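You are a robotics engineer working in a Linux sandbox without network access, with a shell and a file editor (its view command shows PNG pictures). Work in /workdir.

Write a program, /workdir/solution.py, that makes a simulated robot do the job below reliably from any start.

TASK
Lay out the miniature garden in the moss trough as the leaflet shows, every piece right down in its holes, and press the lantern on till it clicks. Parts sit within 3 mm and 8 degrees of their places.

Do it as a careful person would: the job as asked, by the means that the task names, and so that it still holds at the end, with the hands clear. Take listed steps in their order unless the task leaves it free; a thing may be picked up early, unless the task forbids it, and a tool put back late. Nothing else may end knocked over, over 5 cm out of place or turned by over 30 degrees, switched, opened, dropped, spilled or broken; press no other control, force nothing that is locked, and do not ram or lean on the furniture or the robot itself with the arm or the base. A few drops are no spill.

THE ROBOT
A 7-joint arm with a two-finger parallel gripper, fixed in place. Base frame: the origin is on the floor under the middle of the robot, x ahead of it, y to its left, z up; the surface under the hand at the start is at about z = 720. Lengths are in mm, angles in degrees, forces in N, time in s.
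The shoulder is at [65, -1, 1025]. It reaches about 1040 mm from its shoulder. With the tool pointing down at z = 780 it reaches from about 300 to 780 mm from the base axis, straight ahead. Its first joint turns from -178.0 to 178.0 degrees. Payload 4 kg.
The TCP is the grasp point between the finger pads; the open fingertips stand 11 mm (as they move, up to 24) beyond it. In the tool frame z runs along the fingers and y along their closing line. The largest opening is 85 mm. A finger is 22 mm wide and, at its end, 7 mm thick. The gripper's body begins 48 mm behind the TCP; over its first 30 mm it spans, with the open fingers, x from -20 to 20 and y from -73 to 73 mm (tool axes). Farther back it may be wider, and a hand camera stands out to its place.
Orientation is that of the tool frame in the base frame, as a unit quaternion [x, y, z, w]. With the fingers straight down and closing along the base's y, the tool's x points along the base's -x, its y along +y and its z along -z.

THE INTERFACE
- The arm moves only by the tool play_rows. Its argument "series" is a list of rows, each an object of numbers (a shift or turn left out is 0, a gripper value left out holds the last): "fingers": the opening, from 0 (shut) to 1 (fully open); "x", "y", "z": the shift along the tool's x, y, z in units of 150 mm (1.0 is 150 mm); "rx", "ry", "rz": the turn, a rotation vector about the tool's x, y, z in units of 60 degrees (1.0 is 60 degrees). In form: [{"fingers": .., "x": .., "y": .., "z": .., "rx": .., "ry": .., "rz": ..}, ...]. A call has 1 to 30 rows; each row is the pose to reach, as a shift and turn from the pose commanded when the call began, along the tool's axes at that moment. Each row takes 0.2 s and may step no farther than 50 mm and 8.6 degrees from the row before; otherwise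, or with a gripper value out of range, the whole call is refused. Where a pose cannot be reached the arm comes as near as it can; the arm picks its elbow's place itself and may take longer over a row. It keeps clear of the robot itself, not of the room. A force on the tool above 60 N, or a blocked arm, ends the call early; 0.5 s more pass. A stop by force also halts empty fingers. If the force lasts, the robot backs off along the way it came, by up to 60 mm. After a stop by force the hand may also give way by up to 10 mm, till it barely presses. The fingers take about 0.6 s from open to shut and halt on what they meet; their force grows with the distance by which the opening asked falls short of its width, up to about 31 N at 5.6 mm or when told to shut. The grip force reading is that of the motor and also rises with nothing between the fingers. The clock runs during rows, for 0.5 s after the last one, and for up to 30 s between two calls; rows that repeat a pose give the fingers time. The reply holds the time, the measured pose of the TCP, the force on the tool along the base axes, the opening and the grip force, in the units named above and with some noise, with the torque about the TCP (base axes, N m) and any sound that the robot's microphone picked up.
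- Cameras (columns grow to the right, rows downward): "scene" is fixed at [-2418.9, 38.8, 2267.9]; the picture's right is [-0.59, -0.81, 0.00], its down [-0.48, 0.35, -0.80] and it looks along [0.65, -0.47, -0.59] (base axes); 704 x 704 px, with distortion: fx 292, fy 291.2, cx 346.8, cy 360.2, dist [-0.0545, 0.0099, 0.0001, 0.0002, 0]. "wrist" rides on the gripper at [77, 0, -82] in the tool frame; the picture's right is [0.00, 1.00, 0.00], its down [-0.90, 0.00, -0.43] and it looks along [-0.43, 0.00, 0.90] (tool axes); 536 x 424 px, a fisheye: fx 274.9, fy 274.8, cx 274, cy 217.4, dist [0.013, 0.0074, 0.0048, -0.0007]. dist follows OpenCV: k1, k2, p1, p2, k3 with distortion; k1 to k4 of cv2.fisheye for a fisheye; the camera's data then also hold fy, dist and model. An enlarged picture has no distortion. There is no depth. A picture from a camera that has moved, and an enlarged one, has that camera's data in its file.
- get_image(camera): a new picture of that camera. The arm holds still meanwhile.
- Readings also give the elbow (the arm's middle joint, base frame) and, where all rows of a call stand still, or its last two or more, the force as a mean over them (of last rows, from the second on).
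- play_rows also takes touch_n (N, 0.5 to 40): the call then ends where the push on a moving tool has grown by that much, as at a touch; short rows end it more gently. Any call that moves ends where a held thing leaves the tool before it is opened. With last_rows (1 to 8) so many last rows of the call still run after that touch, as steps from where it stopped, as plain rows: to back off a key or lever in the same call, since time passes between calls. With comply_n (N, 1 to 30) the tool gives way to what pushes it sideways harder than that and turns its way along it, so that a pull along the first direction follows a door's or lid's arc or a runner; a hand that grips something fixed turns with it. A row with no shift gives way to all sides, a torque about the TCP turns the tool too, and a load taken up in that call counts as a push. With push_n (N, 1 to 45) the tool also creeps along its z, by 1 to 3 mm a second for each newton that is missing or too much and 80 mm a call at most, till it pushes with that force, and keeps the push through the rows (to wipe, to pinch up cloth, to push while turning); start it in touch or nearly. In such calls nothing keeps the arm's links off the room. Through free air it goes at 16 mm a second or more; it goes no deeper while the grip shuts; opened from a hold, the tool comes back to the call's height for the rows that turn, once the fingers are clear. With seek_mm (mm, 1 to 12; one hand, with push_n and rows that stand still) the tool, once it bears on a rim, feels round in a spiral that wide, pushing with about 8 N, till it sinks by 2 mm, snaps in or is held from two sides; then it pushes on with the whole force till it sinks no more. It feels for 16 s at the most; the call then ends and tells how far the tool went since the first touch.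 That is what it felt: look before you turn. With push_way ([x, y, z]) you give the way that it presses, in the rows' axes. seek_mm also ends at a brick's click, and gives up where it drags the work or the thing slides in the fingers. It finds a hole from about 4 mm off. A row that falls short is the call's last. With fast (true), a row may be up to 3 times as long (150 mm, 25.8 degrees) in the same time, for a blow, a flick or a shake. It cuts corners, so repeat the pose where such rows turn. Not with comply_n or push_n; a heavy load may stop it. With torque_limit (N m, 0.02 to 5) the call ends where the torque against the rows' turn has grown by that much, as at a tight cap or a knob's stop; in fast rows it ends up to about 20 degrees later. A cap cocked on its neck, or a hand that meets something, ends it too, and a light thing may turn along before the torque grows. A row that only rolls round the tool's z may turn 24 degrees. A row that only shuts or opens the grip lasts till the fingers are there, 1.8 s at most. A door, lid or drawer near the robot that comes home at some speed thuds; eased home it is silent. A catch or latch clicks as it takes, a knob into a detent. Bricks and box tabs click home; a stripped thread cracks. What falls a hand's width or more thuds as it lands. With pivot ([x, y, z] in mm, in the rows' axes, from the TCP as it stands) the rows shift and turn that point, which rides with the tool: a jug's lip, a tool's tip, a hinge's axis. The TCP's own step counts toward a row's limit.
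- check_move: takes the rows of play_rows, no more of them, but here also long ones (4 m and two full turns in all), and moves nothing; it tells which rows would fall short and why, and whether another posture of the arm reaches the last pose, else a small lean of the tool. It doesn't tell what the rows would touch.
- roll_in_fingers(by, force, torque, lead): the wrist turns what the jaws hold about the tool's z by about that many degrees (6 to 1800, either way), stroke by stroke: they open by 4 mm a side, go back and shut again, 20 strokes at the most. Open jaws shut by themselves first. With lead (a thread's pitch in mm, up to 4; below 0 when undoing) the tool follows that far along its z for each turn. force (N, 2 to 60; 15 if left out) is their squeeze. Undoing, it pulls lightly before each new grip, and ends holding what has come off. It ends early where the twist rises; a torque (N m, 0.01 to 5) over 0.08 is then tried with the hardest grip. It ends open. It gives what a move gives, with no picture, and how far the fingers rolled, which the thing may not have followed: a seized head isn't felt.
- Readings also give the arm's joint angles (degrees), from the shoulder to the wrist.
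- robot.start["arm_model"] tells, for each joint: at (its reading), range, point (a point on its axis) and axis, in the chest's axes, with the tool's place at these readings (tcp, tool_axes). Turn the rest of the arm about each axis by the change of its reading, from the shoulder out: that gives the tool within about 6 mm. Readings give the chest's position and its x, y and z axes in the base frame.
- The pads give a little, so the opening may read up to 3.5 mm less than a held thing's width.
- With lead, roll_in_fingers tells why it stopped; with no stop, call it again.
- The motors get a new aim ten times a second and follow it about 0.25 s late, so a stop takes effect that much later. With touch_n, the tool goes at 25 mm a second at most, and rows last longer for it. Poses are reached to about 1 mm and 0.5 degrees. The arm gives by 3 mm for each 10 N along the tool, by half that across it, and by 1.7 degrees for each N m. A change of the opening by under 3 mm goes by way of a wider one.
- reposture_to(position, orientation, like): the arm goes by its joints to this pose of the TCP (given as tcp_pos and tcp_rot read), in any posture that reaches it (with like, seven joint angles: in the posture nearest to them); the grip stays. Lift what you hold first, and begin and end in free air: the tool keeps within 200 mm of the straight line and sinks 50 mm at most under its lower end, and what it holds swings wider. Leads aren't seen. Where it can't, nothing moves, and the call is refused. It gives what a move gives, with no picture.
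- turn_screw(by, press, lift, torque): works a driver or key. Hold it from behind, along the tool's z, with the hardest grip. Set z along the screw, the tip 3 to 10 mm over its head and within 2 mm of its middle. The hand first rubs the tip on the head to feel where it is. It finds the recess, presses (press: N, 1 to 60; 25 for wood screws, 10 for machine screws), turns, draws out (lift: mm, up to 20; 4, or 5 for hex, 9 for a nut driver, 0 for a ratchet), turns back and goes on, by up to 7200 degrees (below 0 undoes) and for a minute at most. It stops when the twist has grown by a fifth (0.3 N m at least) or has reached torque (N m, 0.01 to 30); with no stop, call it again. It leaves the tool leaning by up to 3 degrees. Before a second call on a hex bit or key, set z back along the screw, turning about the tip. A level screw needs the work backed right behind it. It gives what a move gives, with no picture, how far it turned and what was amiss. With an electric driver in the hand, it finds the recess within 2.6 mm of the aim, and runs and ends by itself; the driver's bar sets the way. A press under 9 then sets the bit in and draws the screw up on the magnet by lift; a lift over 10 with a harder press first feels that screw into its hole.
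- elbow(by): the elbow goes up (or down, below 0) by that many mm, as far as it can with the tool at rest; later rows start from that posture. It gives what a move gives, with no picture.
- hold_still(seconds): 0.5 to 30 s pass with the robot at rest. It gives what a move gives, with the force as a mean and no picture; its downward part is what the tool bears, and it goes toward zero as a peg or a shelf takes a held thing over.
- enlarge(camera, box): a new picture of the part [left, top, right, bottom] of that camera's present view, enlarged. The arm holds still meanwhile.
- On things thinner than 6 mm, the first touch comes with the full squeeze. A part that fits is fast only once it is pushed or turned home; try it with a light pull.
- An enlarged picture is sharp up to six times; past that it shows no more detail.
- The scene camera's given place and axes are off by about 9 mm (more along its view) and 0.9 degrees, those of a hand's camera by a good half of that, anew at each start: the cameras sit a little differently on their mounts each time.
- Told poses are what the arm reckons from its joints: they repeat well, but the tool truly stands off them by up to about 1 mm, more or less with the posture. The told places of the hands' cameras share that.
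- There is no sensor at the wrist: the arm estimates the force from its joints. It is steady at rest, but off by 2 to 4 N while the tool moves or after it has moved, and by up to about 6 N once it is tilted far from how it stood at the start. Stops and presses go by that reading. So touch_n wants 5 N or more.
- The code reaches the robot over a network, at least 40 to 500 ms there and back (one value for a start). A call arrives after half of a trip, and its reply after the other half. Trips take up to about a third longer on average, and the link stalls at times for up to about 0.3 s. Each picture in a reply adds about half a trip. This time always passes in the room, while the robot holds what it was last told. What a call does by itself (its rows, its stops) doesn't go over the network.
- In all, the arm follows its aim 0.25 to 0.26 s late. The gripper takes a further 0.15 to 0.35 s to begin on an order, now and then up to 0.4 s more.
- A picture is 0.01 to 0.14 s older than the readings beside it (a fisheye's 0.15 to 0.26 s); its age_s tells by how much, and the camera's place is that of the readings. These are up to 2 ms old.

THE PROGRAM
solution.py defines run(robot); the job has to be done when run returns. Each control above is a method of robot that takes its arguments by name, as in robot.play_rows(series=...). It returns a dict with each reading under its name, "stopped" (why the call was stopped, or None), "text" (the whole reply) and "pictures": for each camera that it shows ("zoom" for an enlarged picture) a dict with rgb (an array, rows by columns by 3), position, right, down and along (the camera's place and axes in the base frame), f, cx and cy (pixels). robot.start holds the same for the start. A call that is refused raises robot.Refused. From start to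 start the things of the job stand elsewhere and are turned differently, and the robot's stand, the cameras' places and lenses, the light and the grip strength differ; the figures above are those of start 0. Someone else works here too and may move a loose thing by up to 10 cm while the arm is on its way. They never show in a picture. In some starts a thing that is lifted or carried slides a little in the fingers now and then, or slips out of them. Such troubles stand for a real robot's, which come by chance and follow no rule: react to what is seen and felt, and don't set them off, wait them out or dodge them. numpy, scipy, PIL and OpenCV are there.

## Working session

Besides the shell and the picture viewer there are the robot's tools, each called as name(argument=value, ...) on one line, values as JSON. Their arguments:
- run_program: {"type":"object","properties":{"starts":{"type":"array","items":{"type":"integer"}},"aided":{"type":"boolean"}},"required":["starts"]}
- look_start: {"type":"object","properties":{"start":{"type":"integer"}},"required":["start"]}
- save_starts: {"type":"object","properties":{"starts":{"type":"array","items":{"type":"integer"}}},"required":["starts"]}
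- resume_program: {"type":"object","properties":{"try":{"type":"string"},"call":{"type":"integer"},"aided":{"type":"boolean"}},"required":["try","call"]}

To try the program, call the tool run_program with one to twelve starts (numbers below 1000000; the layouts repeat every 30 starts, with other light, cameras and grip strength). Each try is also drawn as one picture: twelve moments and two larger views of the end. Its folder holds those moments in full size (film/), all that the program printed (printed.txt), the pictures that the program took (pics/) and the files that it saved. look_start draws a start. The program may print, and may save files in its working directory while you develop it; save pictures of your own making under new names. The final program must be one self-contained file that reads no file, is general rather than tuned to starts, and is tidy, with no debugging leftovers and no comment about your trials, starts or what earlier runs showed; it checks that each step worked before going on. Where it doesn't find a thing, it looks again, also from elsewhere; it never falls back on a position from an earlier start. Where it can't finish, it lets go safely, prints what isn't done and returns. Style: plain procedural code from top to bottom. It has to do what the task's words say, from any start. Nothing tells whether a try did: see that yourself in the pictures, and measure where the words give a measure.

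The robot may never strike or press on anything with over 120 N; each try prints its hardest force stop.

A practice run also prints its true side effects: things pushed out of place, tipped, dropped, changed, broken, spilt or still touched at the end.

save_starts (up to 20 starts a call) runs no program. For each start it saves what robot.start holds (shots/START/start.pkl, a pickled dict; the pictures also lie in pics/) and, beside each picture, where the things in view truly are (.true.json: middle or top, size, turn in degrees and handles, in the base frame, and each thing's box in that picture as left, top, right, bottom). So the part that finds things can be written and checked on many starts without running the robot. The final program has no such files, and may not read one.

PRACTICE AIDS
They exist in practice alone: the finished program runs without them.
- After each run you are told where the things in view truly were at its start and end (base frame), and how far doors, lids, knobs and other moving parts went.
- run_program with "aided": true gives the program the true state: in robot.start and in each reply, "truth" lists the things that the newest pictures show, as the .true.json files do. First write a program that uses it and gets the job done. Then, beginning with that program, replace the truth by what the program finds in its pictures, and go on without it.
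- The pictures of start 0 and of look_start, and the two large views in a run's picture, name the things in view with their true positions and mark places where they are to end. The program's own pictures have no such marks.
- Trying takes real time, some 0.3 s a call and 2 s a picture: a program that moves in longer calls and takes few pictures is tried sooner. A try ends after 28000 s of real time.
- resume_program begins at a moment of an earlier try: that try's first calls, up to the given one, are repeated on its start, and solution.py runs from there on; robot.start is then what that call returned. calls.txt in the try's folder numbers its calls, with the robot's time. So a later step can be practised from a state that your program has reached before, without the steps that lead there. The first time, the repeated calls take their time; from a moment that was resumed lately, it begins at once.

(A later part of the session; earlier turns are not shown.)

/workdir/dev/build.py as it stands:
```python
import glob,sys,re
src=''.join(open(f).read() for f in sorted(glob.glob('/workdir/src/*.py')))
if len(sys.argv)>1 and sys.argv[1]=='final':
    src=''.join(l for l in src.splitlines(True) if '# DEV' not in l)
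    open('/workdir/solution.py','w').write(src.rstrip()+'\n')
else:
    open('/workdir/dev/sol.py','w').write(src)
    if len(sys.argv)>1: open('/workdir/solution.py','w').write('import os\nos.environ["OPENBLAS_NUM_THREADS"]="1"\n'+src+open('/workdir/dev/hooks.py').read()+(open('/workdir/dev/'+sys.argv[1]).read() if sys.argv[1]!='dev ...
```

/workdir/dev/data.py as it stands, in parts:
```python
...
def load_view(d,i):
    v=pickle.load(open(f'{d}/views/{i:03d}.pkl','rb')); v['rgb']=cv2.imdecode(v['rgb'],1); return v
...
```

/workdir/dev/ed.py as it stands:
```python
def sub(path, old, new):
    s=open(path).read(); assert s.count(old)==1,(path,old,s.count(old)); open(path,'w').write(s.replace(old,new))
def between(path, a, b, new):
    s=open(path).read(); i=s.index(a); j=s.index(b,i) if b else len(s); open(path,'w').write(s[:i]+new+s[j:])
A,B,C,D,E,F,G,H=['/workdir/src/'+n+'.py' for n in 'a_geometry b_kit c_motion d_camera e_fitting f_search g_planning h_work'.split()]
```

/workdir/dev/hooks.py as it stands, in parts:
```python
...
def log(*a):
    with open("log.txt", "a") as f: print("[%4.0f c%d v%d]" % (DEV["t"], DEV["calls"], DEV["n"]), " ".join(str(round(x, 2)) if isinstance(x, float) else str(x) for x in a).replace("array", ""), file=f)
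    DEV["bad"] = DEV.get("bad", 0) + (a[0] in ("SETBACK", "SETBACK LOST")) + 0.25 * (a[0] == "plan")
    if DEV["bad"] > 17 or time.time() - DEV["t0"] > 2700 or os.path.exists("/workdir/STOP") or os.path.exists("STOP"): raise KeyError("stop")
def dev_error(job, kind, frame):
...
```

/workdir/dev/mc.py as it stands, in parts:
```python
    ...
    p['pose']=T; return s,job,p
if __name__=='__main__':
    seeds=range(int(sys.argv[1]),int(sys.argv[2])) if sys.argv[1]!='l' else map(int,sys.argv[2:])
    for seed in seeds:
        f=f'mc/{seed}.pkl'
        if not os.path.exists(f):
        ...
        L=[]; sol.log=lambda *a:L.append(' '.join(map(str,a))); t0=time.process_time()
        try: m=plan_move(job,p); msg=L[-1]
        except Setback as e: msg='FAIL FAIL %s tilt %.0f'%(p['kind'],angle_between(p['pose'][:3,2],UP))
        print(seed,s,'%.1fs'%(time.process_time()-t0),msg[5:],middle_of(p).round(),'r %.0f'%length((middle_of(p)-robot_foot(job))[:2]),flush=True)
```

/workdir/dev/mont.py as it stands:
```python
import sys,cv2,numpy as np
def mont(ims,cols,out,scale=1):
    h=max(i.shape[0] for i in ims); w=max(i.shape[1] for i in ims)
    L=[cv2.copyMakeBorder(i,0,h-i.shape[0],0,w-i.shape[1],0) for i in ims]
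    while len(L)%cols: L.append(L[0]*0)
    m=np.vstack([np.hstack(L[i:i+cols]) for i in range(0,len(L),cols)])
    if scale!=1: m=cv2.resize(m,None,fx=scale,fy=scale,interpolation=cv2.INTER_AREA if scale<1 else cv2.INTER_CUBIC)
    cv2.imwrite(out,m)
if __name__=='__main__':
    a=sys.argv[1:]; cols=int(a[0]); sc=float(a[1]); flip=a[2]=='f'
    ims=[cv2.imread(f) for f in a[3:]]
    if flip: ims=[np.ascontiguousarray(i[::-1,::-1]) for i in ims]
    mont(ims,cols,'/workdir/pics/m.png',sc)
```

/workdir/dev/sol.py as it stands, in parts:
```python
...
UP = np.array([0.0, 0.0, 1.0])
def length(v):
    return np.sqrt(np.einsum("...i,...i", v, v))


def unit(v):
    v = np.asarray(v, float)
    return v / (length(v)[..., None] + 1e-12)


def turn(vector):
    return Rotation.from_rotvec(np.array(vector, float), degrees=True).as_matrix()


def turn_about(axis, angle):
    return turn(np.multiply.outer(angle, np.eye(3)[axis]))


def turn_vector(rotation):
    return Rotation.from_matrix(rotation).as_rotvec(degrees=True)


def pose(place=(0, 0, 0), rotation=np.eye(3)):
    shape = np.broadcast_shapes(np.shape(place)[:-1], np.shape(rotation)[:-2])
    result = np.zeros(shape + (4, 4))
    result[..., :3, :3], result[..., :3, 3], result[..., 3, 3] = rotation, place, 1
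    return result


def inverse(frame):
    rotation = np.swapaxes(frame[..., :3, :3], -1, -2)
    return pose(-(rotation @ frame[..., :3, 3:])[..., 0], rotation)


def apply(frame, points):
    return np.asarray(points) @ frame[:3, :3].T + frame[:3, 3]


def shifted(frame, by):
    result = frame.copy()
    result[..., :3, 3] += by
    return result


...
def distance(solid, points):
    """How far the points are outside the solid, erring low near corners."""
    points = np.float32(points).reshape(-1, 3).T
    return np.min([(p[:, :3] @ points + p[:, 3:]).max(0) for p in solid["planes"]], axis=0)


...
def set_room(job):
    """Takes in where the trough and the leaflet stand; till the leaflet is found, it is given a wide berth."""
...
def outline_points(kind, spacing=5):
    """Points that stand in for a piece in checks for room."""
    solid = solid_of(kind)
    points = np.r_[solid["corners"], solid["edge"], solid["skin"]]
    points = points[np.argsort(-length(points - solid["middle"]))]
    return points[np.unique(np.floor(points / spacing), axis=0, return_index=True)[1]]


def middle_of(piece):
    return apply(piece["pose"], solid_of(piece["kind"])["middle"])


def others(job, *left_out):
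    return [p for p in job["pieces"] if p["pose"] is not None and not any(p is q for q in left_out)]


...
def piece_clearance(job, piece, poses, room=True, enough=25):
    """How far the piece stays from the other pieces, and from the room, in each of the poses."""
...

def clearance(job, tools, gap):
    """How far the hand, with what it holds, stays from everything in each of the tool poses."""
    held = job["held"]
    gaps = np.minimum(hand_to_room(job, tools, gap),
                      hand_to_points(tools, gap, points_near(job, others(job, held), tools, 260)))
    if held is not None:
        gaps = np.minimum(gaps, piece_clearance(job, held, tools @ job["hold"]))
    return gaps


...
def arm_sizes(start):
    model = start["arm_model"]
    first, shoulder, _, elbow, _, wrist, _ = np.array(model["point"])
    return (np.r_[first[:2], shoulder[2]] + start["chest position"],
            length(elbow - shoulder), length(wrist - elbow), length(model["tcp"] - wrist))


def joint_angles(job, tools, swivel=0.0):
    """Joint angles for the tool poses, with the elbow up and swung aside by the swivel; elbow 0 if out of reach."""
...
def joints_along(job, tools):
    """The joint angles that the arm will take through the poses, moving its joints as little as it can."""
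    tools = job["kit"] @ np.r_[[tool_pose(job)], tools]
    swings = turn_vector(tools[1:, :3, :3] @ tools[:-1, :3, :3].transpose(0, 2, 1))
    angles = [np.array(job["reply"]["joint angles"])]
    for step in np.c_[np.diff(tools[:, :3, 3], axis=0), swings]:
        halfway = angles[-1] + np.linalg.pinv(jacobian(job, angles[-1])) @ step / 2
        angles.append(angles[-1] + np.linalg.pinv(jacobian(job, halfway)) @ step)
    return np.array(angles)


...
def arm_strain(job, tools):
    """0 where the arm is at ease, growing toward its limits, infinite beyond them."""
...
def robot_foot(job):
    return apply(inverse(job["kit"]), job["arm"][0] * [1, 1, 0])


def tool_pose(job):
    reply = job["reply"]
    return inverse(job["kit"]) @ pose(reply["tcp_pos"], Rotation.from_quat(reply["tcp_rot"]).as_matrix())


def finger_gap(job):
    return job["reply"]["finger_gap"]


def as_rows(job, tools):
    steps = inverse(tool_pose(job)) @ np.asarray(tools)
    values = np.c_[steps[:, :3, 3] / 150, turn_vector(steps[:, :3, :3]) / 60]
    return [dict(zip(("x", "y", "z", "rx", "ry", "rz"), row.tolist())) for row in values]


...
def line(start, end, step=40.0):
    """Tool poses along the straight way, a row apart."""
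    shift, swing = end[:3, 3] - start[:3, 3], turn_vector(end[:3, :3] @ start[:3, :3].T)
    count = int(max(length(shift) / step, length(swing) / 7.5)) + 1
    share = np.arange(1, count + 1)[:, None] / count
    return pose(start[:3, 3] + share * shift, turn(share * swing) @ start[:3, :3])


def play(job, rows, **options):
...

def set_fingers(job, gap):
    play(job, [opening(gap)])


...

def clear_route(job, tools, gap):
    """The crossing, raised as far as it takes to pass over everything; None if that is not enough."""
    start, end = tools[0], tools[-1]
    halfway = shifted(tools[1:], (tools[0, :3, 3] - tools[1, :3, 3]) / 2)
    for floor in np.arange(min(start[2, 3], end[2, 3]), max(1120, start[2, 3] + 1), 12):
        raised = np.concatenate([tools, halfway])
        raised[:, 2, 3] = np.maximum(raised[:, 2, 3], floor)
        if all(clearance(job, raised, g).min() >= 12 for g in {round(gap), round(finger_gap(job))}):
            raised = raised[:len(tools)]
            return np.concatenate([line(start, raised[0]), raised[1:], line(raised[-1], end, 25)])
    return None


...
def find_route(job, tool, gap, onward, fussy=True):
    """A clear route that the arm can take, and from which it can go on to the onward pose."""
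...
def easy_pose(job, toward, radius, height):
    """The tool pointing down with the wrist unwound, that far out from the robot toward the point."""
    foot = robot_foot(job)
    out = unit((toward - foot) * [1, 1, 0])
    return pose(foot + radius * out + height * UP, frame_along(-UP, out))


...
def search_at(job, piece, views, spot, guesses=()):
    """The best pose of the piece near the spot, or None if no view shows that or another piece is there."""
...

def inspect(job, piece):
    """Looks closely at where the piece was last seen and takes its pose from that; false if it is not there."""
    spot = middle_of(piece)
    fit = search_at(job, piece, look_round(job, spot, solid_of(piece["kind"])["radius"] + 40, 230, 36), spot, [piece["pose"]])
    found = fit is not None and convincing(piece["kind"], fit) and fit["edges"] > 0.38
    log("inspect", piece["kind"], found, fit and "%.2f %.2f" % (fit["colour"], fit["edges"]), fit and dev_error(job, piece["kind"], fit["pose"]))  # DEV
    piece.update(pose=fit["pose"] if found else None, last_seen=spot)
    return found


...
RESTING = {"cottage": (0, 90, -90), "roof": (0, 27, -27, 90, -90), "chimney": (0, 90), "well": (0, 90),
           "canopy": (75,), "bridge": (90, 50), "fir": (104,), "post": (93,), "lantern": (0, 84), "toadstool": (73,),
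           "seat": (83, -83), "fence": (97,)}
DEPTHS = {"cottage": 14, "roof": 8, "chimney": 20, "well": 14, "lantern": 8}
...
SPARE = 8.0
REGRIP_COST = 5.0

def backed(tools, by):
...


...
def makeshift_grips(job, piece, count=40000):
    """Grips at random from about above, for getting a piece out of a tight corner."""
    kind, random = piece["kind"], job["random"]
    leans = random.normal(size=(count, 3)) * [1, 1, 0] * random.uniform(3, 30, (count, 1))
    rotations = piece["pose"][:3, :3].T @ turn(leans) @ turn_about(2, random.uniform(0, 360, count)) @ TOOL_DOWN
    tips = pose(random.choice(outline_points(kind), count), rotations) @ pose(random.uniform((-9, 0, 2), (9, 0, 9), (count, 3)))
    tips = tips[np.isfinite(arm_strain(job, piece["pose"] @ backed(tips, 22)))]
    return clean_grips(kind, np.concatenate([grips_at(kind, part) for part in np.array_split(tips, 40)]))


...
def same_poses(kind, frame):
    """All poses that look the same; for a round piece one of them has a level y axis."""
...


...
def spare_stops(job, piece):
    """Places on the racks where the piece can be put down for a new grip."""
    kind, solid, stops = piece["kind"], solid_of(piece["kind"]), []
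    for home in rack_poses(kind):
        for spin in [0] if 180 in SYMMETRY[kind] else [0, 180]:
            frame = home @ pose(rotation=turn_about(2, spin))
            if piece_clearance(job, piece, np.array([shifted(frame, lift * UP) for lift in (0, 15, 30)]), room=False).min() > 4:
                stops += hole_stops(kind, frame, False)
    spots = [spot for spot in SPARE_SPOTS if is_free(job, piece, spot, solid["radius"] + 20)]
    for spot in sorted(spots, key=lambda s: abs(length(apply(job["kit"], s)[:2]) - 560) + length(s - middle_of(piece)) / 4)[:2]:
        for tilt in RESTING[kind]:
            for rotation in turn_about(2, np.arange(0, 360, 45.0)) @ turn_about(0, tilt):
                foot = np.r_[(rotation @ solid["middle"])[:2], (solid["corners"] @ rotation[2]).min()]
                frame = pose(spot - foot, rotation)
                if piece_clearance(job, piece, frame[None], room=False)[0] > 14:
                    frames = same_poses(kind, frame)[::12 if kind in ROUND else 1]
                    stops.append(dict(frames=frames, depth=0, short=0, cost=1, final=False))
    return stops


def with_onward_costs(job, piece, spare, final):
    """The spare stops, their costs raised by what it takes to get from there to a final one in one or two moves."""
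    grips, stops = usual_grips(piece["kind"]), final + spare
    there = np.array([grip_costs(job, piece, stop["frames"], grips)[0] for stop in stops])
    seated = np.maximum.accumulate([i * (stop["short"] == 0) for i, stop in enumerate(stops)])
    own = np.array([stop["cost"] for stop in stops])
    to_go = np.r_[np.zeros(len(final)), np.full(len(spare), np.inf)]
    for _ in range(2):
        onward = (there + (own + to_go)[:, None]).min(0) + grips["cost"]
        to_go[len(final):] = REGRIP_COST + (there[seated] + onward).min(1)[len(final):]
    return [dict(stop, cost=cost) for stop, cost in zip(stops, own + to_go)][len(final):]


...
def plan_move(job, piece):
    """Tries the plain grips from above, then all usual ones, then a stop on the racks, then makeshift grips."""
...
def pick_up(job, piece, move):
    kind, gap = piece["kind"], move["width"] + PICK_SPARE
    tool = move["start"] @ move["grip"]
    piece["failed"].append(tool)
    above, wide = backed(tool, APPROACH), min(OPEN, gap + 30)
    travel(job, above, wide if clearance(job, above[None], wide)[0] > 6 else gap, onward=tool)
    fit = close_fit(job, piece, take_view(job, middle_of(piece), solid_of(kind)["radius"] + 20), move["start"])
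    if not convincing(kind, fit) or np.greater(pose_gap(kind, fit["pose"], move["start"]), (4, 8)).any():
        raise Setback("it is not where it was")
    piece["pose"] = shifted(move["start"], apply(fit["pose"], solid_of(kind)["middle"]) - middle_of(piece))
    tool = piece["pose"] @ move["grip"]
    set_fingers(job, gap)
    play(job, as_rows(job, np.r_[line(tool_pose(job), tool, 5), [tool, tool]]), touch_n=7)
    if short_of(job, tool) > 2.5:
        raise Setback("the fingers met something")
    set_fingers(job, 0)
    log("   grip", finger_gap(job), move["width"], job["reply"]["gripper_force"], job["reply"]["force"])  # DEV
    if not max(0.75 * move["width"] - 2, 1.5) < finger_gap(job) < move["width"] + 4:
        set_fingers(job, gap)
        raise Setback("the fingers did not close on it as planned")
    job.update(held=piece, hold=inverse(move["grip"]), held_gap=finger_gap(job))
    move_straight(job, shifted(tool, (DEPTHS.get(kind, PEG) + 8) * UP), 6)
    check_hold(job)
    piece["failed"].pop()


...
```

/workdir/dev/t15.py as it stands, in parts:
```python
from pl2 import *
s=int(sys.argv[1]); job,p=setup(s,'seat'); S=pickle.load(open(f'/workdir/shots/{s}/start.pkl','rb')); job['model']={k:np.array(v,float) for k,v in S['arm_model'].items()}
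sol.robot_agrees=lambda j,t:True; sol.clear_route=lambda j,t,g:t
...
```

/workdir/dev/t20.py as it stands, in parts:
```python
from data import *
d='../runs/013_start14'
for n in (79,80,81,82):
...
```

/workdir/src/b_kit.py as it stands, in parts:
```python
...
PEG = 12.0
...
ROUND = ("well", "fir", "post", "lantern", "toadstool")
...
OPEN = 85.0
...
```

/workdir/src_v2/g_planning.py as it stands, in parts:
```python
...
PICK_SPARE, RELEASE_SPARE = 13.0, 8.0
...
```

```bash
cd /workdir/dev; python3 - <<'E'
from ed import *
sub(G,'''    kind, random = piece["kind"], job["random"]
''','''    kind, frame, random = piece["kind"], same_poses(piece["kind"], piece["pose"])[0], job["random"]
''')
sub(G,'rotations = piece["pose"][:3, :3].T @ turn(leans)','rotations = frame[:3, :3].T @ turn(leans)')
sub(G,'arm_strain(job, piece["pose"] @ backed(tips, 22))','arm_strain(job, frame @ backed(tips, 22))')
between(G,'    for spot in sorted(spots, key','    return stops\n','''    spots.sort(key=lambda spot: abs(length(apply(job["kit"], spot)[:2]) - 560) + length(spot - middle_of(piece)) / 4)
    attitudes = [(turn_about(0, tilt), 1) for tilt in RESTING[kind]] + [(piece["pose"][:3, :3], TOPPLE_COST)]
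    for spot, (attitude, cost), spin in product(spots[:2], attitudes, range(0, 360, 45)):
        rotation = turn_about(2, spin) @ attitude
        frame = pose(spot - np.r_[(rotation @ solid["middle"])[:2], (solid["corners"] @ rotation[2]).min()], rotation)
        if piece_clearance(job, piece, frame[None], room=False)[0] > 14:
            frames = same_poses(kind, frame)[::12 if kind in ROUND else 1]
            stops.append(dict(frames=frames, depth=0, short=0, cost=cost, final=False))
''')
sub(G,'REGRIP_COST = 5.0','REGRIP_COST, TOPPLE_COST, DEAD_END_COST = 5.0, 35.0, 60.0')
sub(G,'np.full(len(spare), np.inf)]','np.full(len(spare), DEAD_END_COST)]')
sub(G,'(there[seated] + onward).min(1)[len(final):]','(there[seated] + onward).min(1, initial=DEAD_END_COST)[len(final):]')
sub(H,'''    kind, gap = piece["kind"], move["width"] + PICK_SPARE
''','''    kind, gap = piece["kind"], move["width"] + SPARE
''')
sub(H,'min(OPEN, gap + 30)','min(OPEN, gap + 35)')
sub(H,'''    set_fingers(job, gap)
    play(job, as_rows(job, np.r_[line(tool_pose(job), tool, 5), [tool, tool]]), touch_n=7)
''','''    way_in = np.r_[line(tool_pose(job), tool, 5), [tool, tool]]
    if clearance(job, way_in, gap + 5, piece).min() > min(3, clearance(job, way_in, gap, piece).min()):
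        gap += 5
    set_fingers(job, gap)
    play(job, as_rows(job, way_in), touch_n=7)
''')
sub(C,'''def clearance(job, tools, gap):''','''def clearance(job, tools, gap, left_out=None):''')
sub(C,'others(job, held), tools, 260','others(job, held, left_out), tools, 260')
sub(C,'''    values = np.c_[steps[:, :3, 3] / 150, turn_vector(steps[:, :3, :3]) / 60]
''','''    swings = turn_vector(steps[:, :3, :3])
    for i in range(1, len(swings)):
        if length(swings[i] - swings[i - 1]) > 180:
            swings[i] -= 360 * unit(swings[i])
    values = np.c_[steps[:, :3, 3] / 150, swings / 60]
''')
sub('mc.py',"msg=L[-1]\n","msg=L[-1]; pickle.dump(m,open(f'mc/{seed}.move','wb'))\n")
E
python3 build.py; (timeout 570 python3 mc.py 0 200 > mc2a.txt & timeout 570 python3 mc.py 200 400 > mc2b.txt; wait); cat mc2?.txt | wc -l; grep -h FAIL mc2?.txt; cat mc2?.txt | awk '$8>42' | cut -c1-170
```

```text
400
132 11 5.1s FAIL chimney tilt 90 [-150.  -30.  735.] r 454
139 5 3.2s FAIL fir tilt 105 [-381.  179.  734.] r 955
17 9 2.5s fence tilt 95 total 48.5 pick 3.0 own 9.6 leave 2.4 stop 33.5 w 18 lean 21 -> 10 [256. -26. 750.] tilt 97 short 0 MAKESHIFT 56.1 [ 375. -154.  731.] r 524
20 11 2.7s canopy tilt 90 total 46.0 pick 1.5 own 0.8 leave 0.2 stop 43.5 w 34 lean 15 -> 15 [305.  47. 772.] tilt 90 short 0 [433. 125. 748.] r 748
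24 4 2.8s canopy tilt 98 total 47.8 pick 1.5 own 1.9 leave 0.1 stop 44.4 w 34 lean 9 -> 9 [297.  32. 781.] tilt 98 short 0 [208. 174. 752.] r 667
101 4 2.6s fence tilt 99 total 51.0 pick 0.6 own 13.1 leave 1.2 stop 36.0 w 17 lean 4 -> 9 [284. -54. 750.] tilt 97 short 0 MAKESHIFT 60.6 [ 335. -160.  730.] r 436
132 11 5.1s FAIL chimney tilt 90 [-150.  -30.  735.] r 454
133 6 2.1s fence tilt 93 total 45.8 pick 0.1 own 1.1 leave 0.1 stop 44.6 w 4 lean 5 -> 5 [-267.  -71.  772.] tilt 93 short 0 [257.  42. 771.] r 712
134 10 3.1s fence tilt 97 total 45.6 pick 1.3 own 11.7 leave 1.2 stop 31.4 w 7 lean 13 -> 13 [256. -26. 750.] tilt 97 short 0 MAKESHIFT inf [404. -31. 734.] r 581
139 5 3.2s FAIL fir tilt 105 [-381.  179.  734.] r 955
158 5 2.6s fence tilt 97 total 42.5 pick 1.9 own 7.8 leave 1.7 stop 31.1 w 53 lean 8 -> 8 [256. -26. 750.] tilt 97 short 0 MAKESHIFT inf [441. -69. 724.] r 651
174 4 2.9s fence tilt 102 total 42.5 pick 0.7 own 5.0 leave 0.7 stop 36.0 w 54 lean 13 -> 3 [256. -26. 750.] tilt 97 short 0 MAKESHIFT 43.7 [422. -56. 731.] r 571
176 2 2.1s fence tilt 79 total 58.4 pick 2.6 own 4.2 leave 1.1 stop 50.4 w 58 lean 15 -> 15 [289. -35. 748.] tilt 79 short 0 MAKESHIFT inf [431.   1. 728.] r 759
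179 12 2.9s fence tilt 95 total 45.1 pick 0.7 own 11.5 leave 1.5 stop 31.4 w 17 lean 16 -> 6 [345. -25. 750.] tilt 97 short 0 MAKESHIFT 54.5 [ 433. -125.  729.] r 519
191 1 2.7s fence tilt 97 total 48.2 pick 0.0 own 12.4 leave 0.2 stop 35.5 w 16 lean 3 -> 3 [345. -25. 750.] tilt 97 short 0 MAKESHIFT inf [404.  -7. 734.] r 567
201 3 2.6s fence tilt 96 total 44.4 pick 1.6 own 4.8 leave 2.1 stop 36.0 w 54 lean 14 -> 3 [256. -26. 750.] tilt 97 short 0 MAKESHIFT 50.2 [418.  73. 731.] r 666
205 7 2.9s fence tilt 80 total 42.6 pick 1.7 own 6.1 leave 2.5 stop 32.3 w 54 lean 6 -> 22 [345. -25. 750.] tilt 97 short 0 [ 397. -168.  728.] r 403
218 7 2.2s fence tilt 98 total 44.1 pick 3.7 own 6.2 leave 1.9 stop 32.3 w 54 lean 9 -> 6 [345. -25. 750.] tilt 97 short 0 MAKESHIFT 44.3 [ 163. -161.  729.] r 308
274 6 2.6s fence tilt 73 total 43.6 pick 3.4 own 6.4 leave 2.0 stop 31.9 w 54 lean 18 -> 27 [-271.  -66.  750.] tilt 97 short 0 MAKESHIFT 47.0 [ 355. -149.  734.] r 616
316 0 2.4s fence tilt 98 total 44.4 pick 0.9 own 7.6 leave 0.2 stop 35.7 w 54 lean 12 -> 1 [256. -26. 750.] tilt 97 short 0 MAKESHIFT 45.3 [432. -85. 729.] r 645
318 1 2.7s fence tilt 97 total 42.5 pick 1.2 own 5.6 leave 0.3 stop 35.4 w 54 lean 1 -> 0 [339. -39. 750.] tilt 97 short 0 MAKESHIFT 43.5 [ 330. -187.  724.] r 381
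320 3 2.8s fence tilt 97 total 42.6 pick 1.2 own 4.3 leave 1.1 stop 36.0 w 54 lean 1 -> 1 [256. -26. 750.] tilt 97 short 0 MAKESHIFT 43.1 [246. -10. 748.] r 507
330 6 2.6s fence tilt 97 total 47.4 pick 2.3 own 11.0 leave 2.2 stop 31.9 w 52 lean 1 -> 1 [-271.  -66.  750.] tilt 97 short 0 [406. -92. 734.] r 693
336 4 3.3s fence tilt 97 total 43.3 pick 1.3 own 5.0 leave 0.9 stop 36.0 w 54 lean 3 -> 4 [256. -26. 750.] tilt 97 short 0 MAKESHIFT 43.8 [ 330. -200.  724.] r 405
353 2 3.0s seat tilt 133 total 83.8 pick 2.8 own 11.2 leave 2.0 stop 67.7 w 41 lean 27 -> 27 [-277.  -69.  766.] tilt 133 short 0 MAKESHIFT inf [-427.   75.  729.] r 836
360 11 3.4s fence tilt 77 total 57.4 pick 3.4 own 9.0 leave 9.1 stop 35.9 w 45 lean 23 -> 1 [256. -26. 750.] tilt 97 short 0 MAKESHIFT inf [ 154. -115.  740.] r 395
363 1 2.7s fence tilt 99 total 45.9 pick 2.5 own 6.1 leave 1.8 stop 35.4 w 54 lean 35 -> 15 [339. -39. 750.] tilt 97 short 0 [ 324. -130.  743.] r 421
370 4 2.7s fence tilt 92 total 50.7 pick 2.7 own 11.0 leave 1.0 stop 36.0 w 18 lean 6 -> 10 [284. -54. 750.] tilt 97 short 0 MAKESHIFT 52.3 [ 199. -157.  730.] r 356
375 3 2.6s fence tilt 87 total 45.6 pick 3.1 own 6.0 leave 0.6 stop 36.0 w 54 lean 12 -> 13 [256. -26. 750.] tilt 97 short 0 MAKESHIFT 49.2 [ 223. -157.  730.] r 366
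```

```bash
cd /workdir/dev; cat > t22.py <<'E'
from pl2 import *
sol.robot_agrees=lambda j,t:True
def put(T,q,gap): B=job['kit']@T; job['reply']={'joint angles':q,'tcp_pos':B[:3,3],'tcp_rot':Rotation.from_matrix(B[:3,:3]).as_quat(),'finger_gap':gap}
n=np.zeros(4,int)
for seed in (range(int(sys.argv[1]),int(sys.argv[2])) if sys.argv[1]!='l' else map(int,sys.argv[2:])):
    if not os.path.exists(f'mc/{seed}.move'): continue
    s,job,p=pickle.load(open(f'mc/{seed}.pkl','rb')); set_room(job); m=pickle.load(open(f'mc/{seed}.move','rb'))
    S=pickle.load(open(f'/workdir/shots/{s}/start.pkl','rb')); job['model']={k:np.array(v,float) for k,v in S['arm_model'].items()}
    T=m['start']@m['grip']; put(T,joint_angles(job,T[None])[0],m['width']); job.update(held=p,hold=inverse(m['grip']))
    U=shifted(T,(DEPTHS.get(p['kind'],PEG)+8)*UP); put(U,joints_along(job,line(T,U,6))[-1],m['width'])
    G=m['end']@m['grip']; A=shifted(G,(m['depth']+22)*UP); q0=np.round(job['reply']['joint angles'])
    if find_route(job,A,m['width'],G) is not None: n[0]+=1; continue
    b=np.clip((U+A)[:3,3]/2,[-250,-80,0],[300,30,950]); Hh=easy_pose(job,b,np.clip(length((b-robot_foot(job))[:2]),470,600),920); r1=find_route(job,Hh,m['width'],Hh)
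    put(Hh,joint_angles(job,Hh[None])[0],m['width']); r=find_route(job,A,m['width'],G)
    n[1 if r is not None and r1 is not None else 2 if r is not None else 3]+=1
    print(seed,p['kind'],q0,joint_angles(job,A[None])[0].round(),r1 is not None,r is not None,flush=True)
print(n)
E
(timeout 570 python3 t22.py 0 200 > r0a.txt & timeout 570 python3 t22.py 200 400 > r0b.txt; wait); tail -qn1 r0?.txt; grep -h False r0?.txt | head -30;  grep -h "True True" r0a.txt | head
```

```text
[185   8   5   0]
[186   4  10   0]
7 toadstool [ 25.  36.   2. 136. 158.  17. -32.] [ 19.  60.  -0.  74. -46.  80. 140.] False True
43 toadstool [ 29.  75.   0.  23.  -2.  80. -14.] [ 65.  45.   0.  88.   1.  45. -74.] False True
122 fence [ -6.  50.  -1. 114.  59.  52. 177.] [-30.  70.  -0.  37.  15.  99.  29.] False True
126 cottage [  21.   51.    1.  109.  156.   24. -169.] [-12.  50.   0.  90. -51.  63. -45.] False True
155 canopy [ -44.   47.   -3.  110. -122.   21.  121.] [ -1.  64.   0.  43.   1. 104.   1.] False True
210 toadstool [ -39.   46.   -1.  116. -146.   27.  167.] [-29.  46.   0.  89. -29.  64. -44.] False True
223 fence [-15.  50.  -0. 118.  83.  49. 164.] [-26.  66.  -0.  47.  13.  94.  24.] False True
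225 toadstool [ -42.   46.   -1.  115. -149.   26.  167.] [-34.  49.  -0.  83. -26.  69. -42.] False True
268 fence [ -30.   56.   -0.  135. -173.   64.  166.] [ 48.  37.  -0. 122. 102.  28.  35.] False True
286 fir [  30.   55.    1.   99.  158.   22. -168.] [-14.  65.   0.  53. -31.  96. -40.] False True
335 canopy [ -47.   50.   -1.  114. -135.   33.  145.] [ -1.  64.   0.  43.   1. 104.   1.] False True
369 seat [  99.   49.    1.  111.  149.   22. -156.] [ 63.  61.   0.  65. -29.  80. 139.] False True
375 fence [-12.  34.  24. 134. 110.  -9. -33.] [-37.  42.   0.  99. -21.  39. -84.] False True
379 toadstool [  22.   32.   14.  131.  111.   -6. -118.] [-23.  61.  -0.  83. -54.  79. -34.] False True
381 fence [ 31.  49.   1. 122. 127.  39. 182.] [ 81.  33.  -0. 122.  89.  17.  59.] False True
31 fence [-72.  61.   0. 125. -58.  56.   6.] [  49.   33.   -0.  135.  117.   31. -163.] True True
51 fence [   1.   53.   -0.  101.   30.   65. -170.] [-25.  74.  -0.  33.  15. 107.  25.] True True
52 toadstool [ 34.  80.  -0.  15. -17.  97. -54.] [ 19.  60.   0.  75. -46.  80. 140.] True True
74 fence [ 40.  60.  -0. 120. 109.  59. 179.] [ 62.  38.   0. 120. 142.  17.  23.] True True
88 well [19. 77.  0. 21. -4. 63. 16.] [ 58.  43.   0.  96. -24.  28.  52.] True True
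93 fence [ -36.   62.   -0.  133. -104.   62.   17.] [  84.   35.    0.  128.  120.   26. -155.] True True
98 fence [ -43.   55.    0.   98.  -29.   70. -174.] [ -57.   43.   -0.  125. -112.   40.  -15.] True True
183 fence [ 67.  60.  -0. 120.  69.  60. 180.] [ 84.  35.   0. 128. 120.  26.  25.] True True
```

```bash
cd /workdir/dev; python3 - <<'E'
from ed import *
sub(C,'''def clear_route(job, tools, gap):''','''def eased(job, tools):
    """The poses, leaned outward where the arm would otherwise be stretched or its wrist bent too far."""
    axes = unit(np.cross(tools[:, :3, 3] - robot_foot(job), UP))
    for _ in range(10):
        q = joint_angles(job, tools)
        tools = pose(tools[:, :3, 3], turn(axes * ((q[:, 3:4] < 16) | (q[:, 5:6] > 110))) @ tools[:, :3, :3])
    return tools


def clear_route(job, tools, gap):''')
sub(C,'''        raised[:, 2, 3] = np.maximum(raised[:, 2, 3], floor)
''','''        raised = eased(job, shifted(raised, np.maximum(floor - raised[:, 2, 3:], 0) * UP))
''')
sub(F,'''    piece.update(pose=fit["pose"] if found else None, last_seen=spot)
''','''    piece.update(pose=grounded(job, piece["kind"], fit["pose"]) if found else None, last_seen=spot)
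''')
sub(F,'''def inspect(job, piece):''','''def grounded(job, kind, frame):
    """The pose, set right on the ground if it is within a hair of it."""
    gap = distance(job["room"], apply(frame, outline_points(kind, 2.5))).min()
    return shifted(frame, -gap * UP) if abs(gap) < 1.2 else frame


def inspect(job, piece):''')
E
python3 build.py; python3 t22.py l 43 52 88 $(grep -h True r0b.txt | cut -d' ' -f1) | tail -22
```

```text
210 toadstool [ -39.   46.   -1.  116. -146.   27.  167.] [-29.  46.   0.  89. -29.  64. -44.] False True
218 fence [ -1.  33.  -6. 134.  46.  17. 165.] [-29.  42.   0.  98.  -9.  40. 127.] True True
223 fence [-15.  50.  -0. 118.  83.  49. 164.] [-26.  66.  -0.  47.  13.  94.  24.] False True
225 toadstool [ -42.   46.   -1.  115. -149.   26.  167.] [-34.  49.  -0.  83. -26.  69. -42.] False True
268 fence [ -30.   56.   -0.  135. -173.   64.  166.] [ 48.  37.  -0. 122. 102.  28.  35.] False True
286 fir [  30.   55.    1.   99.  158.   22. -168.] [-14.  65.   0.  53. -31.  96. -40.] False True
335 canopy [ -47.   50.   -1.  114. -135.   33.  145.] [ -1.  64.   0.  43.   1. 104.   1.] False True
359 fir [  84.   78.   -0.   35.   50.   86. -117.] [  19.   49.   -0.  105. -102.   42.  -33.] True True
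369 seat [  99.   49.    1.  111.  149.   22. -156.] [ 63.  61.   0.  65. -29.  80. 139.] False True
375 fence [-12.  34.  24. 134. 110.  -9. -33.] [-37.  42.   0.  99. -21.  39. -84.] False True
379 toadstool [  22.   32.   14.  131.  111.   -6. -118.] [-23.  61.  -0.  83. -54.  79. -34.] False True
381 fence [ 31.  49.   1. 122. 127.  39. 182.] [ 81.  33.  -0. 122.  89.  17.  59.] False True
[ 5  2 10  0]
```

```bash
cd /workdir; sed -i 's/> 2700/> 4500/; s/DEV\["bad"\] > 17/DEV["bad"] > DEV.get("most", 22)/' dev/hooks.py; python3 dev/build.py dev; python3 -c "import ast;ast.parse(open('solution.py').read())"; df -h . | tail -1; du -sh runs
```

```text
/dev/vda        252G  4.4G   77G   6% /
2.8G	runs
```

run_program(starts=[8,2,4,18,21,10], aided=true)

```text
start 8: the program ran to its end; ended at 1620 s after 994 calls; force stops 0; side effects: none; picture: runs/014_start8/film.png
truly, at the start (base frame, mm): model cottage middle [515.0, 614.0, 751.0], turned 163.0 degrees; stone well middle [413.0, -114.0, 736.0], turned -37.0 degrees; well canopy middle [735.0, -198.0, 755.0], turned -100.0 degrees; arched bridge middle [419.0, -179.0, 738.0], turned 101.0 degrees; model fir tree middle [609.0, 588.0, 763.0], turned -71.0 degrees; garden seat middle [759.0, 457.0, 728.0], turned -126.0 degrees; model lamp post middle [409.0, 510.0, 750.0], turned -90.0 degrees; picket fence middle [542.0, -145.0, 752.0], turned -90.0 degrees; picket fence middle [487.0, -145.0, 752.0], turned -90.0 degrees; picket fence middle [487.0, -47.0, 752.0], turned -90.0 degrees; spotted toadstool middle [438.0, -38.0, 752.0], turned -128.0 degrees; spotted toadstool middle [519.0, -216.0, 752.0], turned -118.0 degrees; thatched roof middle [413.0, 386.0, 740.0],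 turned -156.0 degrees; brick chimney middle [492.0, 390.0, 751.0], turned -90.0 degrees; post lantern middle [505.0, 509.0, 758.0], turned -108.0 degrees; moss trough middle [577.0, 175.0, 746.0], turned -90.0 degrees
truly, at the end (base frame, mm): model cottage middle [624.0, 264.0, 775.0], turned -90.0 degrees; stone well middle [627.0, 86.0, 764.0], turned -127.0 degrees; well canopy middle [627.0, 87.0, 785.0], turned -90.0 degrees; arched bridge middle [569.0, 151.0, 768.0], turned 90.0 degrees; model fir tree middle [633.0, 193.0, 793.0], turned -68.0 degrees; garden seat middle [557.0, 273.0, 769.0], turned -91.0 degrees; model lamp post middle [561.0, 215.0, 780.0], turned 149.0 degrees; picket fence middle [511.0, 271.0, 770.0], turned -90.0 degrees; picket fence middle [512.0, 209.0, 770.0], turned 90.0 degrees; picket fence middle [511.0, 81.0, 770.0], turned -90.0 degrees; spotted toadstool middle [569.0, 63.0, 772.0], turned -94.0 degrees; spotted toadstool middle [549.0, 101.0, 772.0], turned -150.0 degrees; thatched roof middle [624.0, 265.0, 813.0], turned -90.0 degrees; brick chimney middle [624.0, 252.0, 833.0], turned -90.0 degrees; post lantern middle [561.0, 215.0, 816.0], turned 164.0 degrees; moss trough middle [577.0, 175.0, 746.0], turned -90.0 degrees
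truly, parts that move: dial turns from 0 (shut) to 355 (open) degrees: 0 at the start, 0 to 0 on the way, 0 at the end; saucers drawer slides from 0 (shut) to 270 (open) mm: 0 at the start, 0 to 0 on the way, 0 at the end
cottage: it does not go into its holes
bridge: there is no room to grip it
bridge: there is no room to grip it
All pieces are in place.
The lantern clicked.

start 2: the program ran to its end; ended at 1201 s after 738 calls; force stops 0; side effects: none; picture: runs/014_start2/film.png
truly, at the start (base frame, mm): model cottage middle [310.0, 448.0, 757.0], turned -94.0 degrees; stone well middle [853.0, 337.0, 736.0], turned 31.0 degrees; well canopy middle [762.0, 113.0, 738.0], turned -108.0 degrees; arched bridge middle [506.0, 184.0, 738.0], turned -158.0 degrees; model fir tree middle [358.0, 793.0, 773.0], turned 125.0 degrees; garden seat middle [336.0, 845.0, 733.0], turned -69.0 degrees; model lamp post middle [234.0, 486.0, 750.0], turned 147.0 degrees; picket fence middle [698.0, 210.0, 752.0], turned -45.0 degrees; picket fence middle [659.0, 171.0, 752.0], turned -45.0 degrees; picket fence middle [590.0, 241.0, 752.0], turned -45.0 degrees; spotted toadstool middle [830.0, 217.0, 752.0], turned 58.0 degrees; spotted toadstool middle [412.0, 357.0, 752.0], turned 169.0 degrees; thatched roof middle [100.0, 629.0, 744.0], turned -71.0 degrees; brick chimney middle [284.0, 553.0, 751.0], turned -45.0 degrees; post lantern middle [247.0, 651.0, 758.0], turned -91.0 degrees; moss trough middle [496.0, 461.0, 746.0], turned -45.0 degrees
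truly, at the end (base frame, mm): model cottage middle [465.0, 558.0, 775.0], turned -45.0 degrees; stone well middle [593.0, 435.0, 764.0], turned -56.0 degrees; well canopy middle [594.0, 434.0, 785.0], turned 135.0 degrees; arched bridge middle [508.0, 439.0, 768.0], turned 135.0 degrees; model fir tree middle [523.0, 514.0, 793.0], turned -141.0 degrees; garden seat middle [413.0, 517.0, 769.0], turned -45.0 degrees; model lamp post middle [457.0, 479.0, 780.0], turned -54.0 degrees; picket fence middle [382.0, 483.0, 770.0], turned -46.0 degrees; picket fence middle [426.0, 439.0, 770.0], turned 134.0 degrees; picket fence middle [516.0, 348.0, 770.0], turned -45.0 degrees; spotted toadstool middle [529.0, 389.0, 772.0], turned -3.0 degrees; spotted toadstool middle [570.0, 377.0, 772.0], turned -136.0 degrees; thatched roof middle [466.0, 558.0, 813.0], turned -45.0 degrees; brick chimney middle [475.0, 549.0, 833.0], turned -45.0 degrees; post lantern middle [457.0, 479.0, 816.0], turned 100.0 degrees; moss trough middle [496.0, 461.0, 746.0], turned -45.0 degrees
truly, parts that move: kitchen scale tare button slides from 0 (shut) to 2 (open) mm: -0 at the start, -0 to -0 on the way, -0 at the end
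All pieces are in place.
The lantern clicked.

start 4: the program ran to its end; ended at 1313 s after 770 calls; force stops 0; side effects: none; picture: runs/014_start4/film.png
truly, at the start (base frame, mm): model cottage middle [612.0, 240.0, 757.0], turned -90.0 degrees; stone well middle [395.0, -20.0, 746.0], turned -161.0 degrees; well canopy middle [333.0, -206.0, 732.0], turned -58.0 degrees; arched bridge middle [476.0, -419.0, 737.0], turned -10.0 degrees; model fir tree middle [398.0, 359.0, 773.0], turned -36.0 degrees; garden seat middle [356.0, 254.0, 728.0], turned -89.0 degrees; model lamp post middle [493.0, 432.0, 760.0], turned -123.0 degrees; picket fence middle [492.0, -295.0, 752.0], turned -90.0 degrees; picket fence middle [437.0, -295.0, 752.0], turned -90.0 degrees; picket fence middle [437.0, -197.0, 752.0], turned -90.0 degrees; spotted toadstool middle [656.0, -343.0, 752.0], turned -63.0 degrees; spotted toadstool middle [387.0, 53.0, 752.0], turned -29.0 degrees; thatched roof middle [527.0, 240.0, 755.0], turned -90.0 degrees; brick chimney middle [442.0, 240.0, 751.0], turned -90.0 degrees; post lantern middle [425.0, 276.0, 758.0], turned 87.0 degrees; moss trough middle [527.0, 25.0, 746.0], turned -90.0 degrees
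truly, at the end (base frame, mm): model cottage middle [574.0, 115.0, 775.0], turned -90.0 degrees; stone well middle [577.0, -64.0, 764.0], turned 116.0 degrees; well canopy middle [577.0, -63.0, 785.0], turned 91.0 degrees; arched bridge middle [519.0, 1.0, 768.0], turned 90.0 degrees; model fir tree middle [583.0, 43.0, 793.0], turned -34.0 degrees; garden seat middle [507.0, 123.0, 769.0], turned -91.0 degrees; model lamp post middle [512.0, 65.0, 780.0], turned -163.0 degrees; picket fence middle [461.0, 121.0, 770.0], turned 91.0 degrees; picket fence middle [461.0, 59.0, 770.0], turned -89.0 degrees; picket fence middle [461.0, -69.0, 770.0], turned -90.0 degrees; spotted toadstool middle [499.0, -49.0, 772.0], turned 1.0 degrees; spotted toadstool middle [519.0, -87.0, 772.0], turned -36.0 degrees; thatched roof middle [574.0, 115.0, 813.0], turned -90.0 degrees; brick chimney middle [574.0, 102.0, 833.0], turned -90.0 degrees; post lantern middle [512.0, 65.0, 816.0], turned 73.0 degrees; moss trough middle [527.0, 25.0, 746.0], turned -90.0 degrees
seat: it is not where it was
All pieces are in place.
The lantern clicked.

start 18: the program ran to its end; ended at 1302 s after 736 calls; force stops 0; side effects: none; picture: runs/014_start18/film.png
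truly, at the start (base frame, mm): model cottage middle [496.0, 96.0, 754.0], turned -21.0 degrees; stone well middle [747.0, -140.0, 746.0], turned -90.0 degrees; well canopy middle [819.0, -273.0, 737.0], turned 167.0 degrees; arched bridge middle [505.0, -337.0, 741.0], turned -63.0 degrees; model fir tree middle [681.0, 497.0, 763.0], turned -147.0 degrees; garden seat middle [477.0, 324.0, 728.0], turned 89.0 degrees; model lamp post middle [493.0, 252.0, 730.0], turned 95.0 degrees; picket fence middle [622.0, -245.0, 752.0], turned -90.0 degrees; picket fence middle [567.0, -245.0, 752.0], turned -90.0 degrees; picket fence middle [567.0, -147.0, 752.0], turned -90.0 degrees; spotted toadstool middle [592.0, -332.0, 752.0], turned -118.0 degrees; spotted toadstool middle [515.0, -109.0, 752.0], turned 49.0 degrees; thatched roof middle [850.0, 375.0, 739.0], turned 22.0 degrees; brick chimney middle [572.0, 290.0, 751.0], turned -90.0 degrees; post lantern middle [621.0, 267.0, 758.0], turned 173.0 degrees; moss trough middle [657.0, 75.0, 746.0], turned -90.0 degrees
truly, at the end (base frame, mm): model cottage middle [704.0, 166.0, 775.0], turned -90.0 degrees; stone well middle [708.0, -13.0, 764.0], turned 159.0 degrees; well canopy middle [707.0, -13.0, 785.0], turned 91.0 degrees; arched bridge middle [649.0, 51.0, 768.0], turned -90.0 degrees; model fir tree middle [713.0, 93.0, 793.0], turned -103.0 degrees; garden seat middle [638.0, 173.0, 769.0], turned -90.0 degrees; model lamp post middle [642.0, 115.0, 780.0], turned -160.0 degrees; picket fence middle [592.0, 171.0, 770.0], turned -90.0 degrees; picket fence middle [591.0, 110.0, 770.0], turned 90.0 degrees; picket fence middle [591.0, -19.0, 770.0], turned -90.0 degrees; spotted toadstool middle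 [629.0, 1.0, 772.0], turned -139.0 degrees; spotted toadstool middle [649.0, -37.0, 772.0], turned 47.0 degrees; thatched roof middle [703.0, 166.0, 813.0], turned -90.0 degrees; brick chimney middle [703.0, 153.0, 833.0], turned -90.0 degrees; post lantern middle [642.0, 115.0, 816.0], turned 96.0 degrees; moss trough middle [657.0, 75.0, 746.0], turned -90.0 degrees
bridge: the arm stopped short (None)
All pieces are in place.
The lantern clicked.

start 21: the program ran to its end; ended at 1372 s after 793 calls; force stops 0; side effects: none; picture: runs/014_start21/film.png
truly, at the start (base frame, mm): model cottage middle [467.0, 203.0, 754.0], turned -118.0 degrees; stone well middle [789.0, -265.0, 740.0], turned 122.0 degrees; well canopy middle [462.0, -152.0, 736.0], turned -156.0 degrees; arched bridge middle [456.0, 10.0, 738.0], turned -121.0 degrees; model fir tree middle [458.0, 435.0, 763.0], turned 57.0 degrees; garden seat middle [469.0, 326.0, 734.0], turned -50.0 degrees; model lamp post middle [810.0, 450.0, 750.0], turned 45.0 degrees; picket fence middle [592.0, -195.0, 752.0], turned -90.0 degrees; picket fence middle [537.0, -195.0, 752.0], turned -90.0 degrees; picket fence middle [537.0, -97.0, 752.0], turned -90.0 degrees; spotted toadstool middle [682.0, -290.0, 742.0], turned 73.0 degrees; spotted toadstool middle [575.0, -272.0, 752.0], turned 149.0 degrees; thatched roof middle [627.0, 340.0, 755.0], turned -90.0 degrees; brick chimney middle [542.0, 340.0, 751.0], turned -90.0 degrees; post lantern middle [583.0, 410.0, 758.0], turned -22.0 degrees; moss trough middle [627.0, 125.0, 746.0], turned -90.0 degrees
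truly, at the end (base frame, mm): model cottage middle [674.0, 215.0, 775.0], turned -90.0 degrees; stone well middle [677.0, 37.0, 764.0], turned 32.0 degrees; well canopy middle [677.0, 37.0, 785.0], turned 90.0 degrees; arched bridge middle [619.0, 101.0, 768.0], turned -90.0 degrees; model fir tree middle [683.0, 142.0, 793.0], turned 27.0 degrees; garden seat middle [608.0, 223.0, 769.0], turned -90.0 degrees; model lamp post middle [612.0, 165.0, 780.0], turned 111.0 degrees; picket fence middle [561.0, 159.0, 770.0], turned 90.0 degrees; picket fence middle [561.0, 31.0, 770.0], turned 90.0 degrees; picket fence middle [561.0, 221.0, 770.0], turned -91.0 degrees; spotted toadstool middle [619.0, 13.0, 772.0], turned -168.0 degrees; spotted toadstool middle [599.0, 51.0, 772.0], turned 145.0 degrees; thatched roof middle [674.0, 215.0, 813.0], turned -91.0 degrees; brick chimney middle [673.0, 201.0, 833.0], turned -91.0 degrees; post lantern middle [612.0, 165.0, 816.0], turned -72.0 degrees; moss trough middle [627.0, 125.0, 746.0], turned -90.0 degrees
truly, parts that move: kitchen scale tare button slides from 0 (shut) to 2 (open) mm: -0 at the start, -0 to -0 on the way, -0 at the end
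bridge: it is not where it was
All pieces are in place.
The lantern clicked.

start 10: the program did not end by itself; ended at 790 s after 509 calls; force stops 0; side effects: none; picture: runs/014_start10/film.png
truly, at the start (base frame, mm): model cottage middle [263.0, 673.0, 757.0], turned -45.0 degrees; stone well middle [571.0, 373.0, 746.0], turned -45.0 degrees; well canopy middle [706.0, 215.0, 750.0], turned 54.0 degrees; arched bridge middle [382.0, 174.0, 738.0], turned 140.0 degrees; model fir tree middle [267.0, 803.0, 763.0], turned 71.0 degrees; garden seat middle [108.0, 475.0, 732.0], turned 8.0 degrees; model lamp post middle [78.0, 493.0, 750.0], turned -84.0 degrees; picket fence middle [556.0, 210.0, 752.0], turned -45.0 degrees; picket fence middle [518.0, 171.0, 752.0], turned -45.0 degrees; picket fence middle [448.0, 241.0, 752.0], turned -45.0 degrees; spotted toadstool middle [305.0, 289.0, 742.0], turned -176.0 degrees; spotted toadstool middle [643.0, 130.0, 742.0], turned -162.0 degrees; thatched roof middle [199.0, 387.0, 740.0], turned -63.0 degrees; brick chimney middle [143.0, 553.0, 751.0], turned -45.0 degrees; post lantern middle [99.0, 569.0, 758.0], turned 27.0 degrees; moss trough middle [355.0, 461.0, 746.0], turned -45.0 degrees
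truly, at the end (base frame, mm): model cottage middle [324.0, 558.0, 775.0], turned -45.0 degrees; stone well middle [453.0, 434.0, 764.0], turned -127.0 degrees; well canopy middle [452.0, 435.0, 785.0], turned 135.0 degrees; arched bridge middle [367.0, 438.0, 768.0], turned 135.0 degrees; model fir tree middle [382.0, 514.0, 793.0], turned 121.0 degrees; model lamp post middle [316.0, 478.0, 780.0], turned -176.0 degrees; picket fence middle [556.0, 210.0, 752.0], turned -45.0 degrees; picket fence middle [518.0, 171.0, 752.0], turned -45.0 degrees; picket fence middle [448.0, 241.0, 752.0], turned -45.0 degrees; spotted toadstool middle [428.0, 376.0, 772.0], turned -123.0 degrees; spotted toadstool middle [642.0, 129.0, 742.0], turned -168.0 degrees; thatched roof middle [324.0, 558.0, 813.0], turned -45.0 degrees; post lantern middle [316.0, 478.0, 816.0], turned -68.0 degrees; plant guide card middle [746.0, -287.0, 829.0], turned -113.0 degrees; paper napkin middle [752.0, -320.0, 760.0], its own corners [[745.0, -200.0, 760.0], [632.0, -326.0, 760.0], [758.0, -440.0, 760.0], [872.0, -314.0, 760.0]], 100% lying open; clip jar middle [833.0, -323.0, 843.0], turned 133.0 degrees
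```

```bash
cd /workdir; tail -8 runs/014_start10/log.txt | cut -c1-200; cat runs/014_start10/printed.txt | tail; tail -3 runs/014_start10/replies.txt | cut -c1-200; dmesg 2>/dev/null | tail -3; free -m; cat /sys/fs/cgroup/memory.events /sys/fs/cgroup/memory.peak 2>/dev/null
```

```text
[ 756 c487 v123]    lower [-0.  -0.3  0.3] [0.4, 0.4, 2.0] True True
[ 772 c498 v126] inspect toadstool True 0.65 0.76 at [112.  -9. 773.] tilt 0 err [0.3 0.2 0.6] true tilt 0
[ 772 c498 v126] PLACED toadstool [-0.1 -0.5  0.6] 0.15
[ 772 c498 v126] elbow 100.98 [-35.1, 57.0, -60.9, 120.5, 0.7, 14.4, 105.8]
[ 776 c499 v126]   now [-4.2, 38.1, -11.1, 121.6, -73.6, 42.5, 173.8]
[ 784 c505 v128] elbow 56.71 [70.9, 48.0, 55.0, 104.3, -10.6, 29.9, 22.7]
[ 786 c506 v128]   now [51.1, 38.6, 21.1, 103.3, 36.6, 35.4, -18.9]
[ 790 c509 v129] inspect toadstool True 0.63 0.75 at [438. -32. 742.] tilt 157 err [0.  0.4 0.2] true tilt 157
507 check_move {} 12 every row is in reach
508 play_rows {} 13 t: 790.0 | tcp_pos: [579.6, 21.1, 822.0] | tcp_rot: [0.786, 0.458, 0.36, -0.206] | force: [-0.2, 0.4, -0.9] | mean force: [-0.53, 0.34, -0.36] | ft_torque: [-0.19, -0.11, 0.21] | f
509 enlarge {'camera': 'wrist', 'box': [203, 83, 346, 230]} 0 3.30 times; it has an f, cx and cy of its own
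               total        used        free      shared  buff/cache   available
Mem:            3984         407        2923          13         885        3577
Swap:              0           0           0
```

```bash
cd /workdir/dev; ls ../runs/014_start10 ../runs/014_start10/marks | tr '\n' ' '; cat > rp.py <<'E'
from data import *
def replay(d,mark,kind,views):
    job=pickle.load(open(f'{d}/marks/{mark}.pkl','rb')); p=[p for p in job['pieces'] if p['kind']==kind and not p['done']][0]
    vs=[load_view(d,i) for i in views]; fit=search_at(job,p,vs,middle_of(p),[p['pose']]); p['pose']=grounded(job,kind,fit['pose']); return job,p,vs
if __name__=='__main__':
    import resource
    job,p,vs=replay('../runs/'+sys.argv[1],sys.argv[2],sys.argv[3],range(int(sys.argv[4])-2,int(sys.argv[4])+1)); sol.log=print
    t=time.time(); plan_move(job,p); print(time.time()-t,resource.getrusage(0).ru_maxrss/1e3)
E
python3 rp.py 014_start10 498 toadstool 129
```

```text
../runs/014_start10: calls.txt film film.png log.txt marks pics printed.txt replies.txt solution.py views  ../runs/014_start10/marks: 125.pkl 134.pkl 162.pkl 172.pkl 199.pkl 209.pkl 235.pkl 244.pkl 273.pkl 300.pkl 309.pkl 335.pkl 344.pkl 371.pkl 380.pkl 410.pkl 419.pkl 449.pkl 459.pkl 489.pkl 498.pkl 97.pkl bash:  4394 Killed                     python3 rp.py 014_start10 498 toadstool 129
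```

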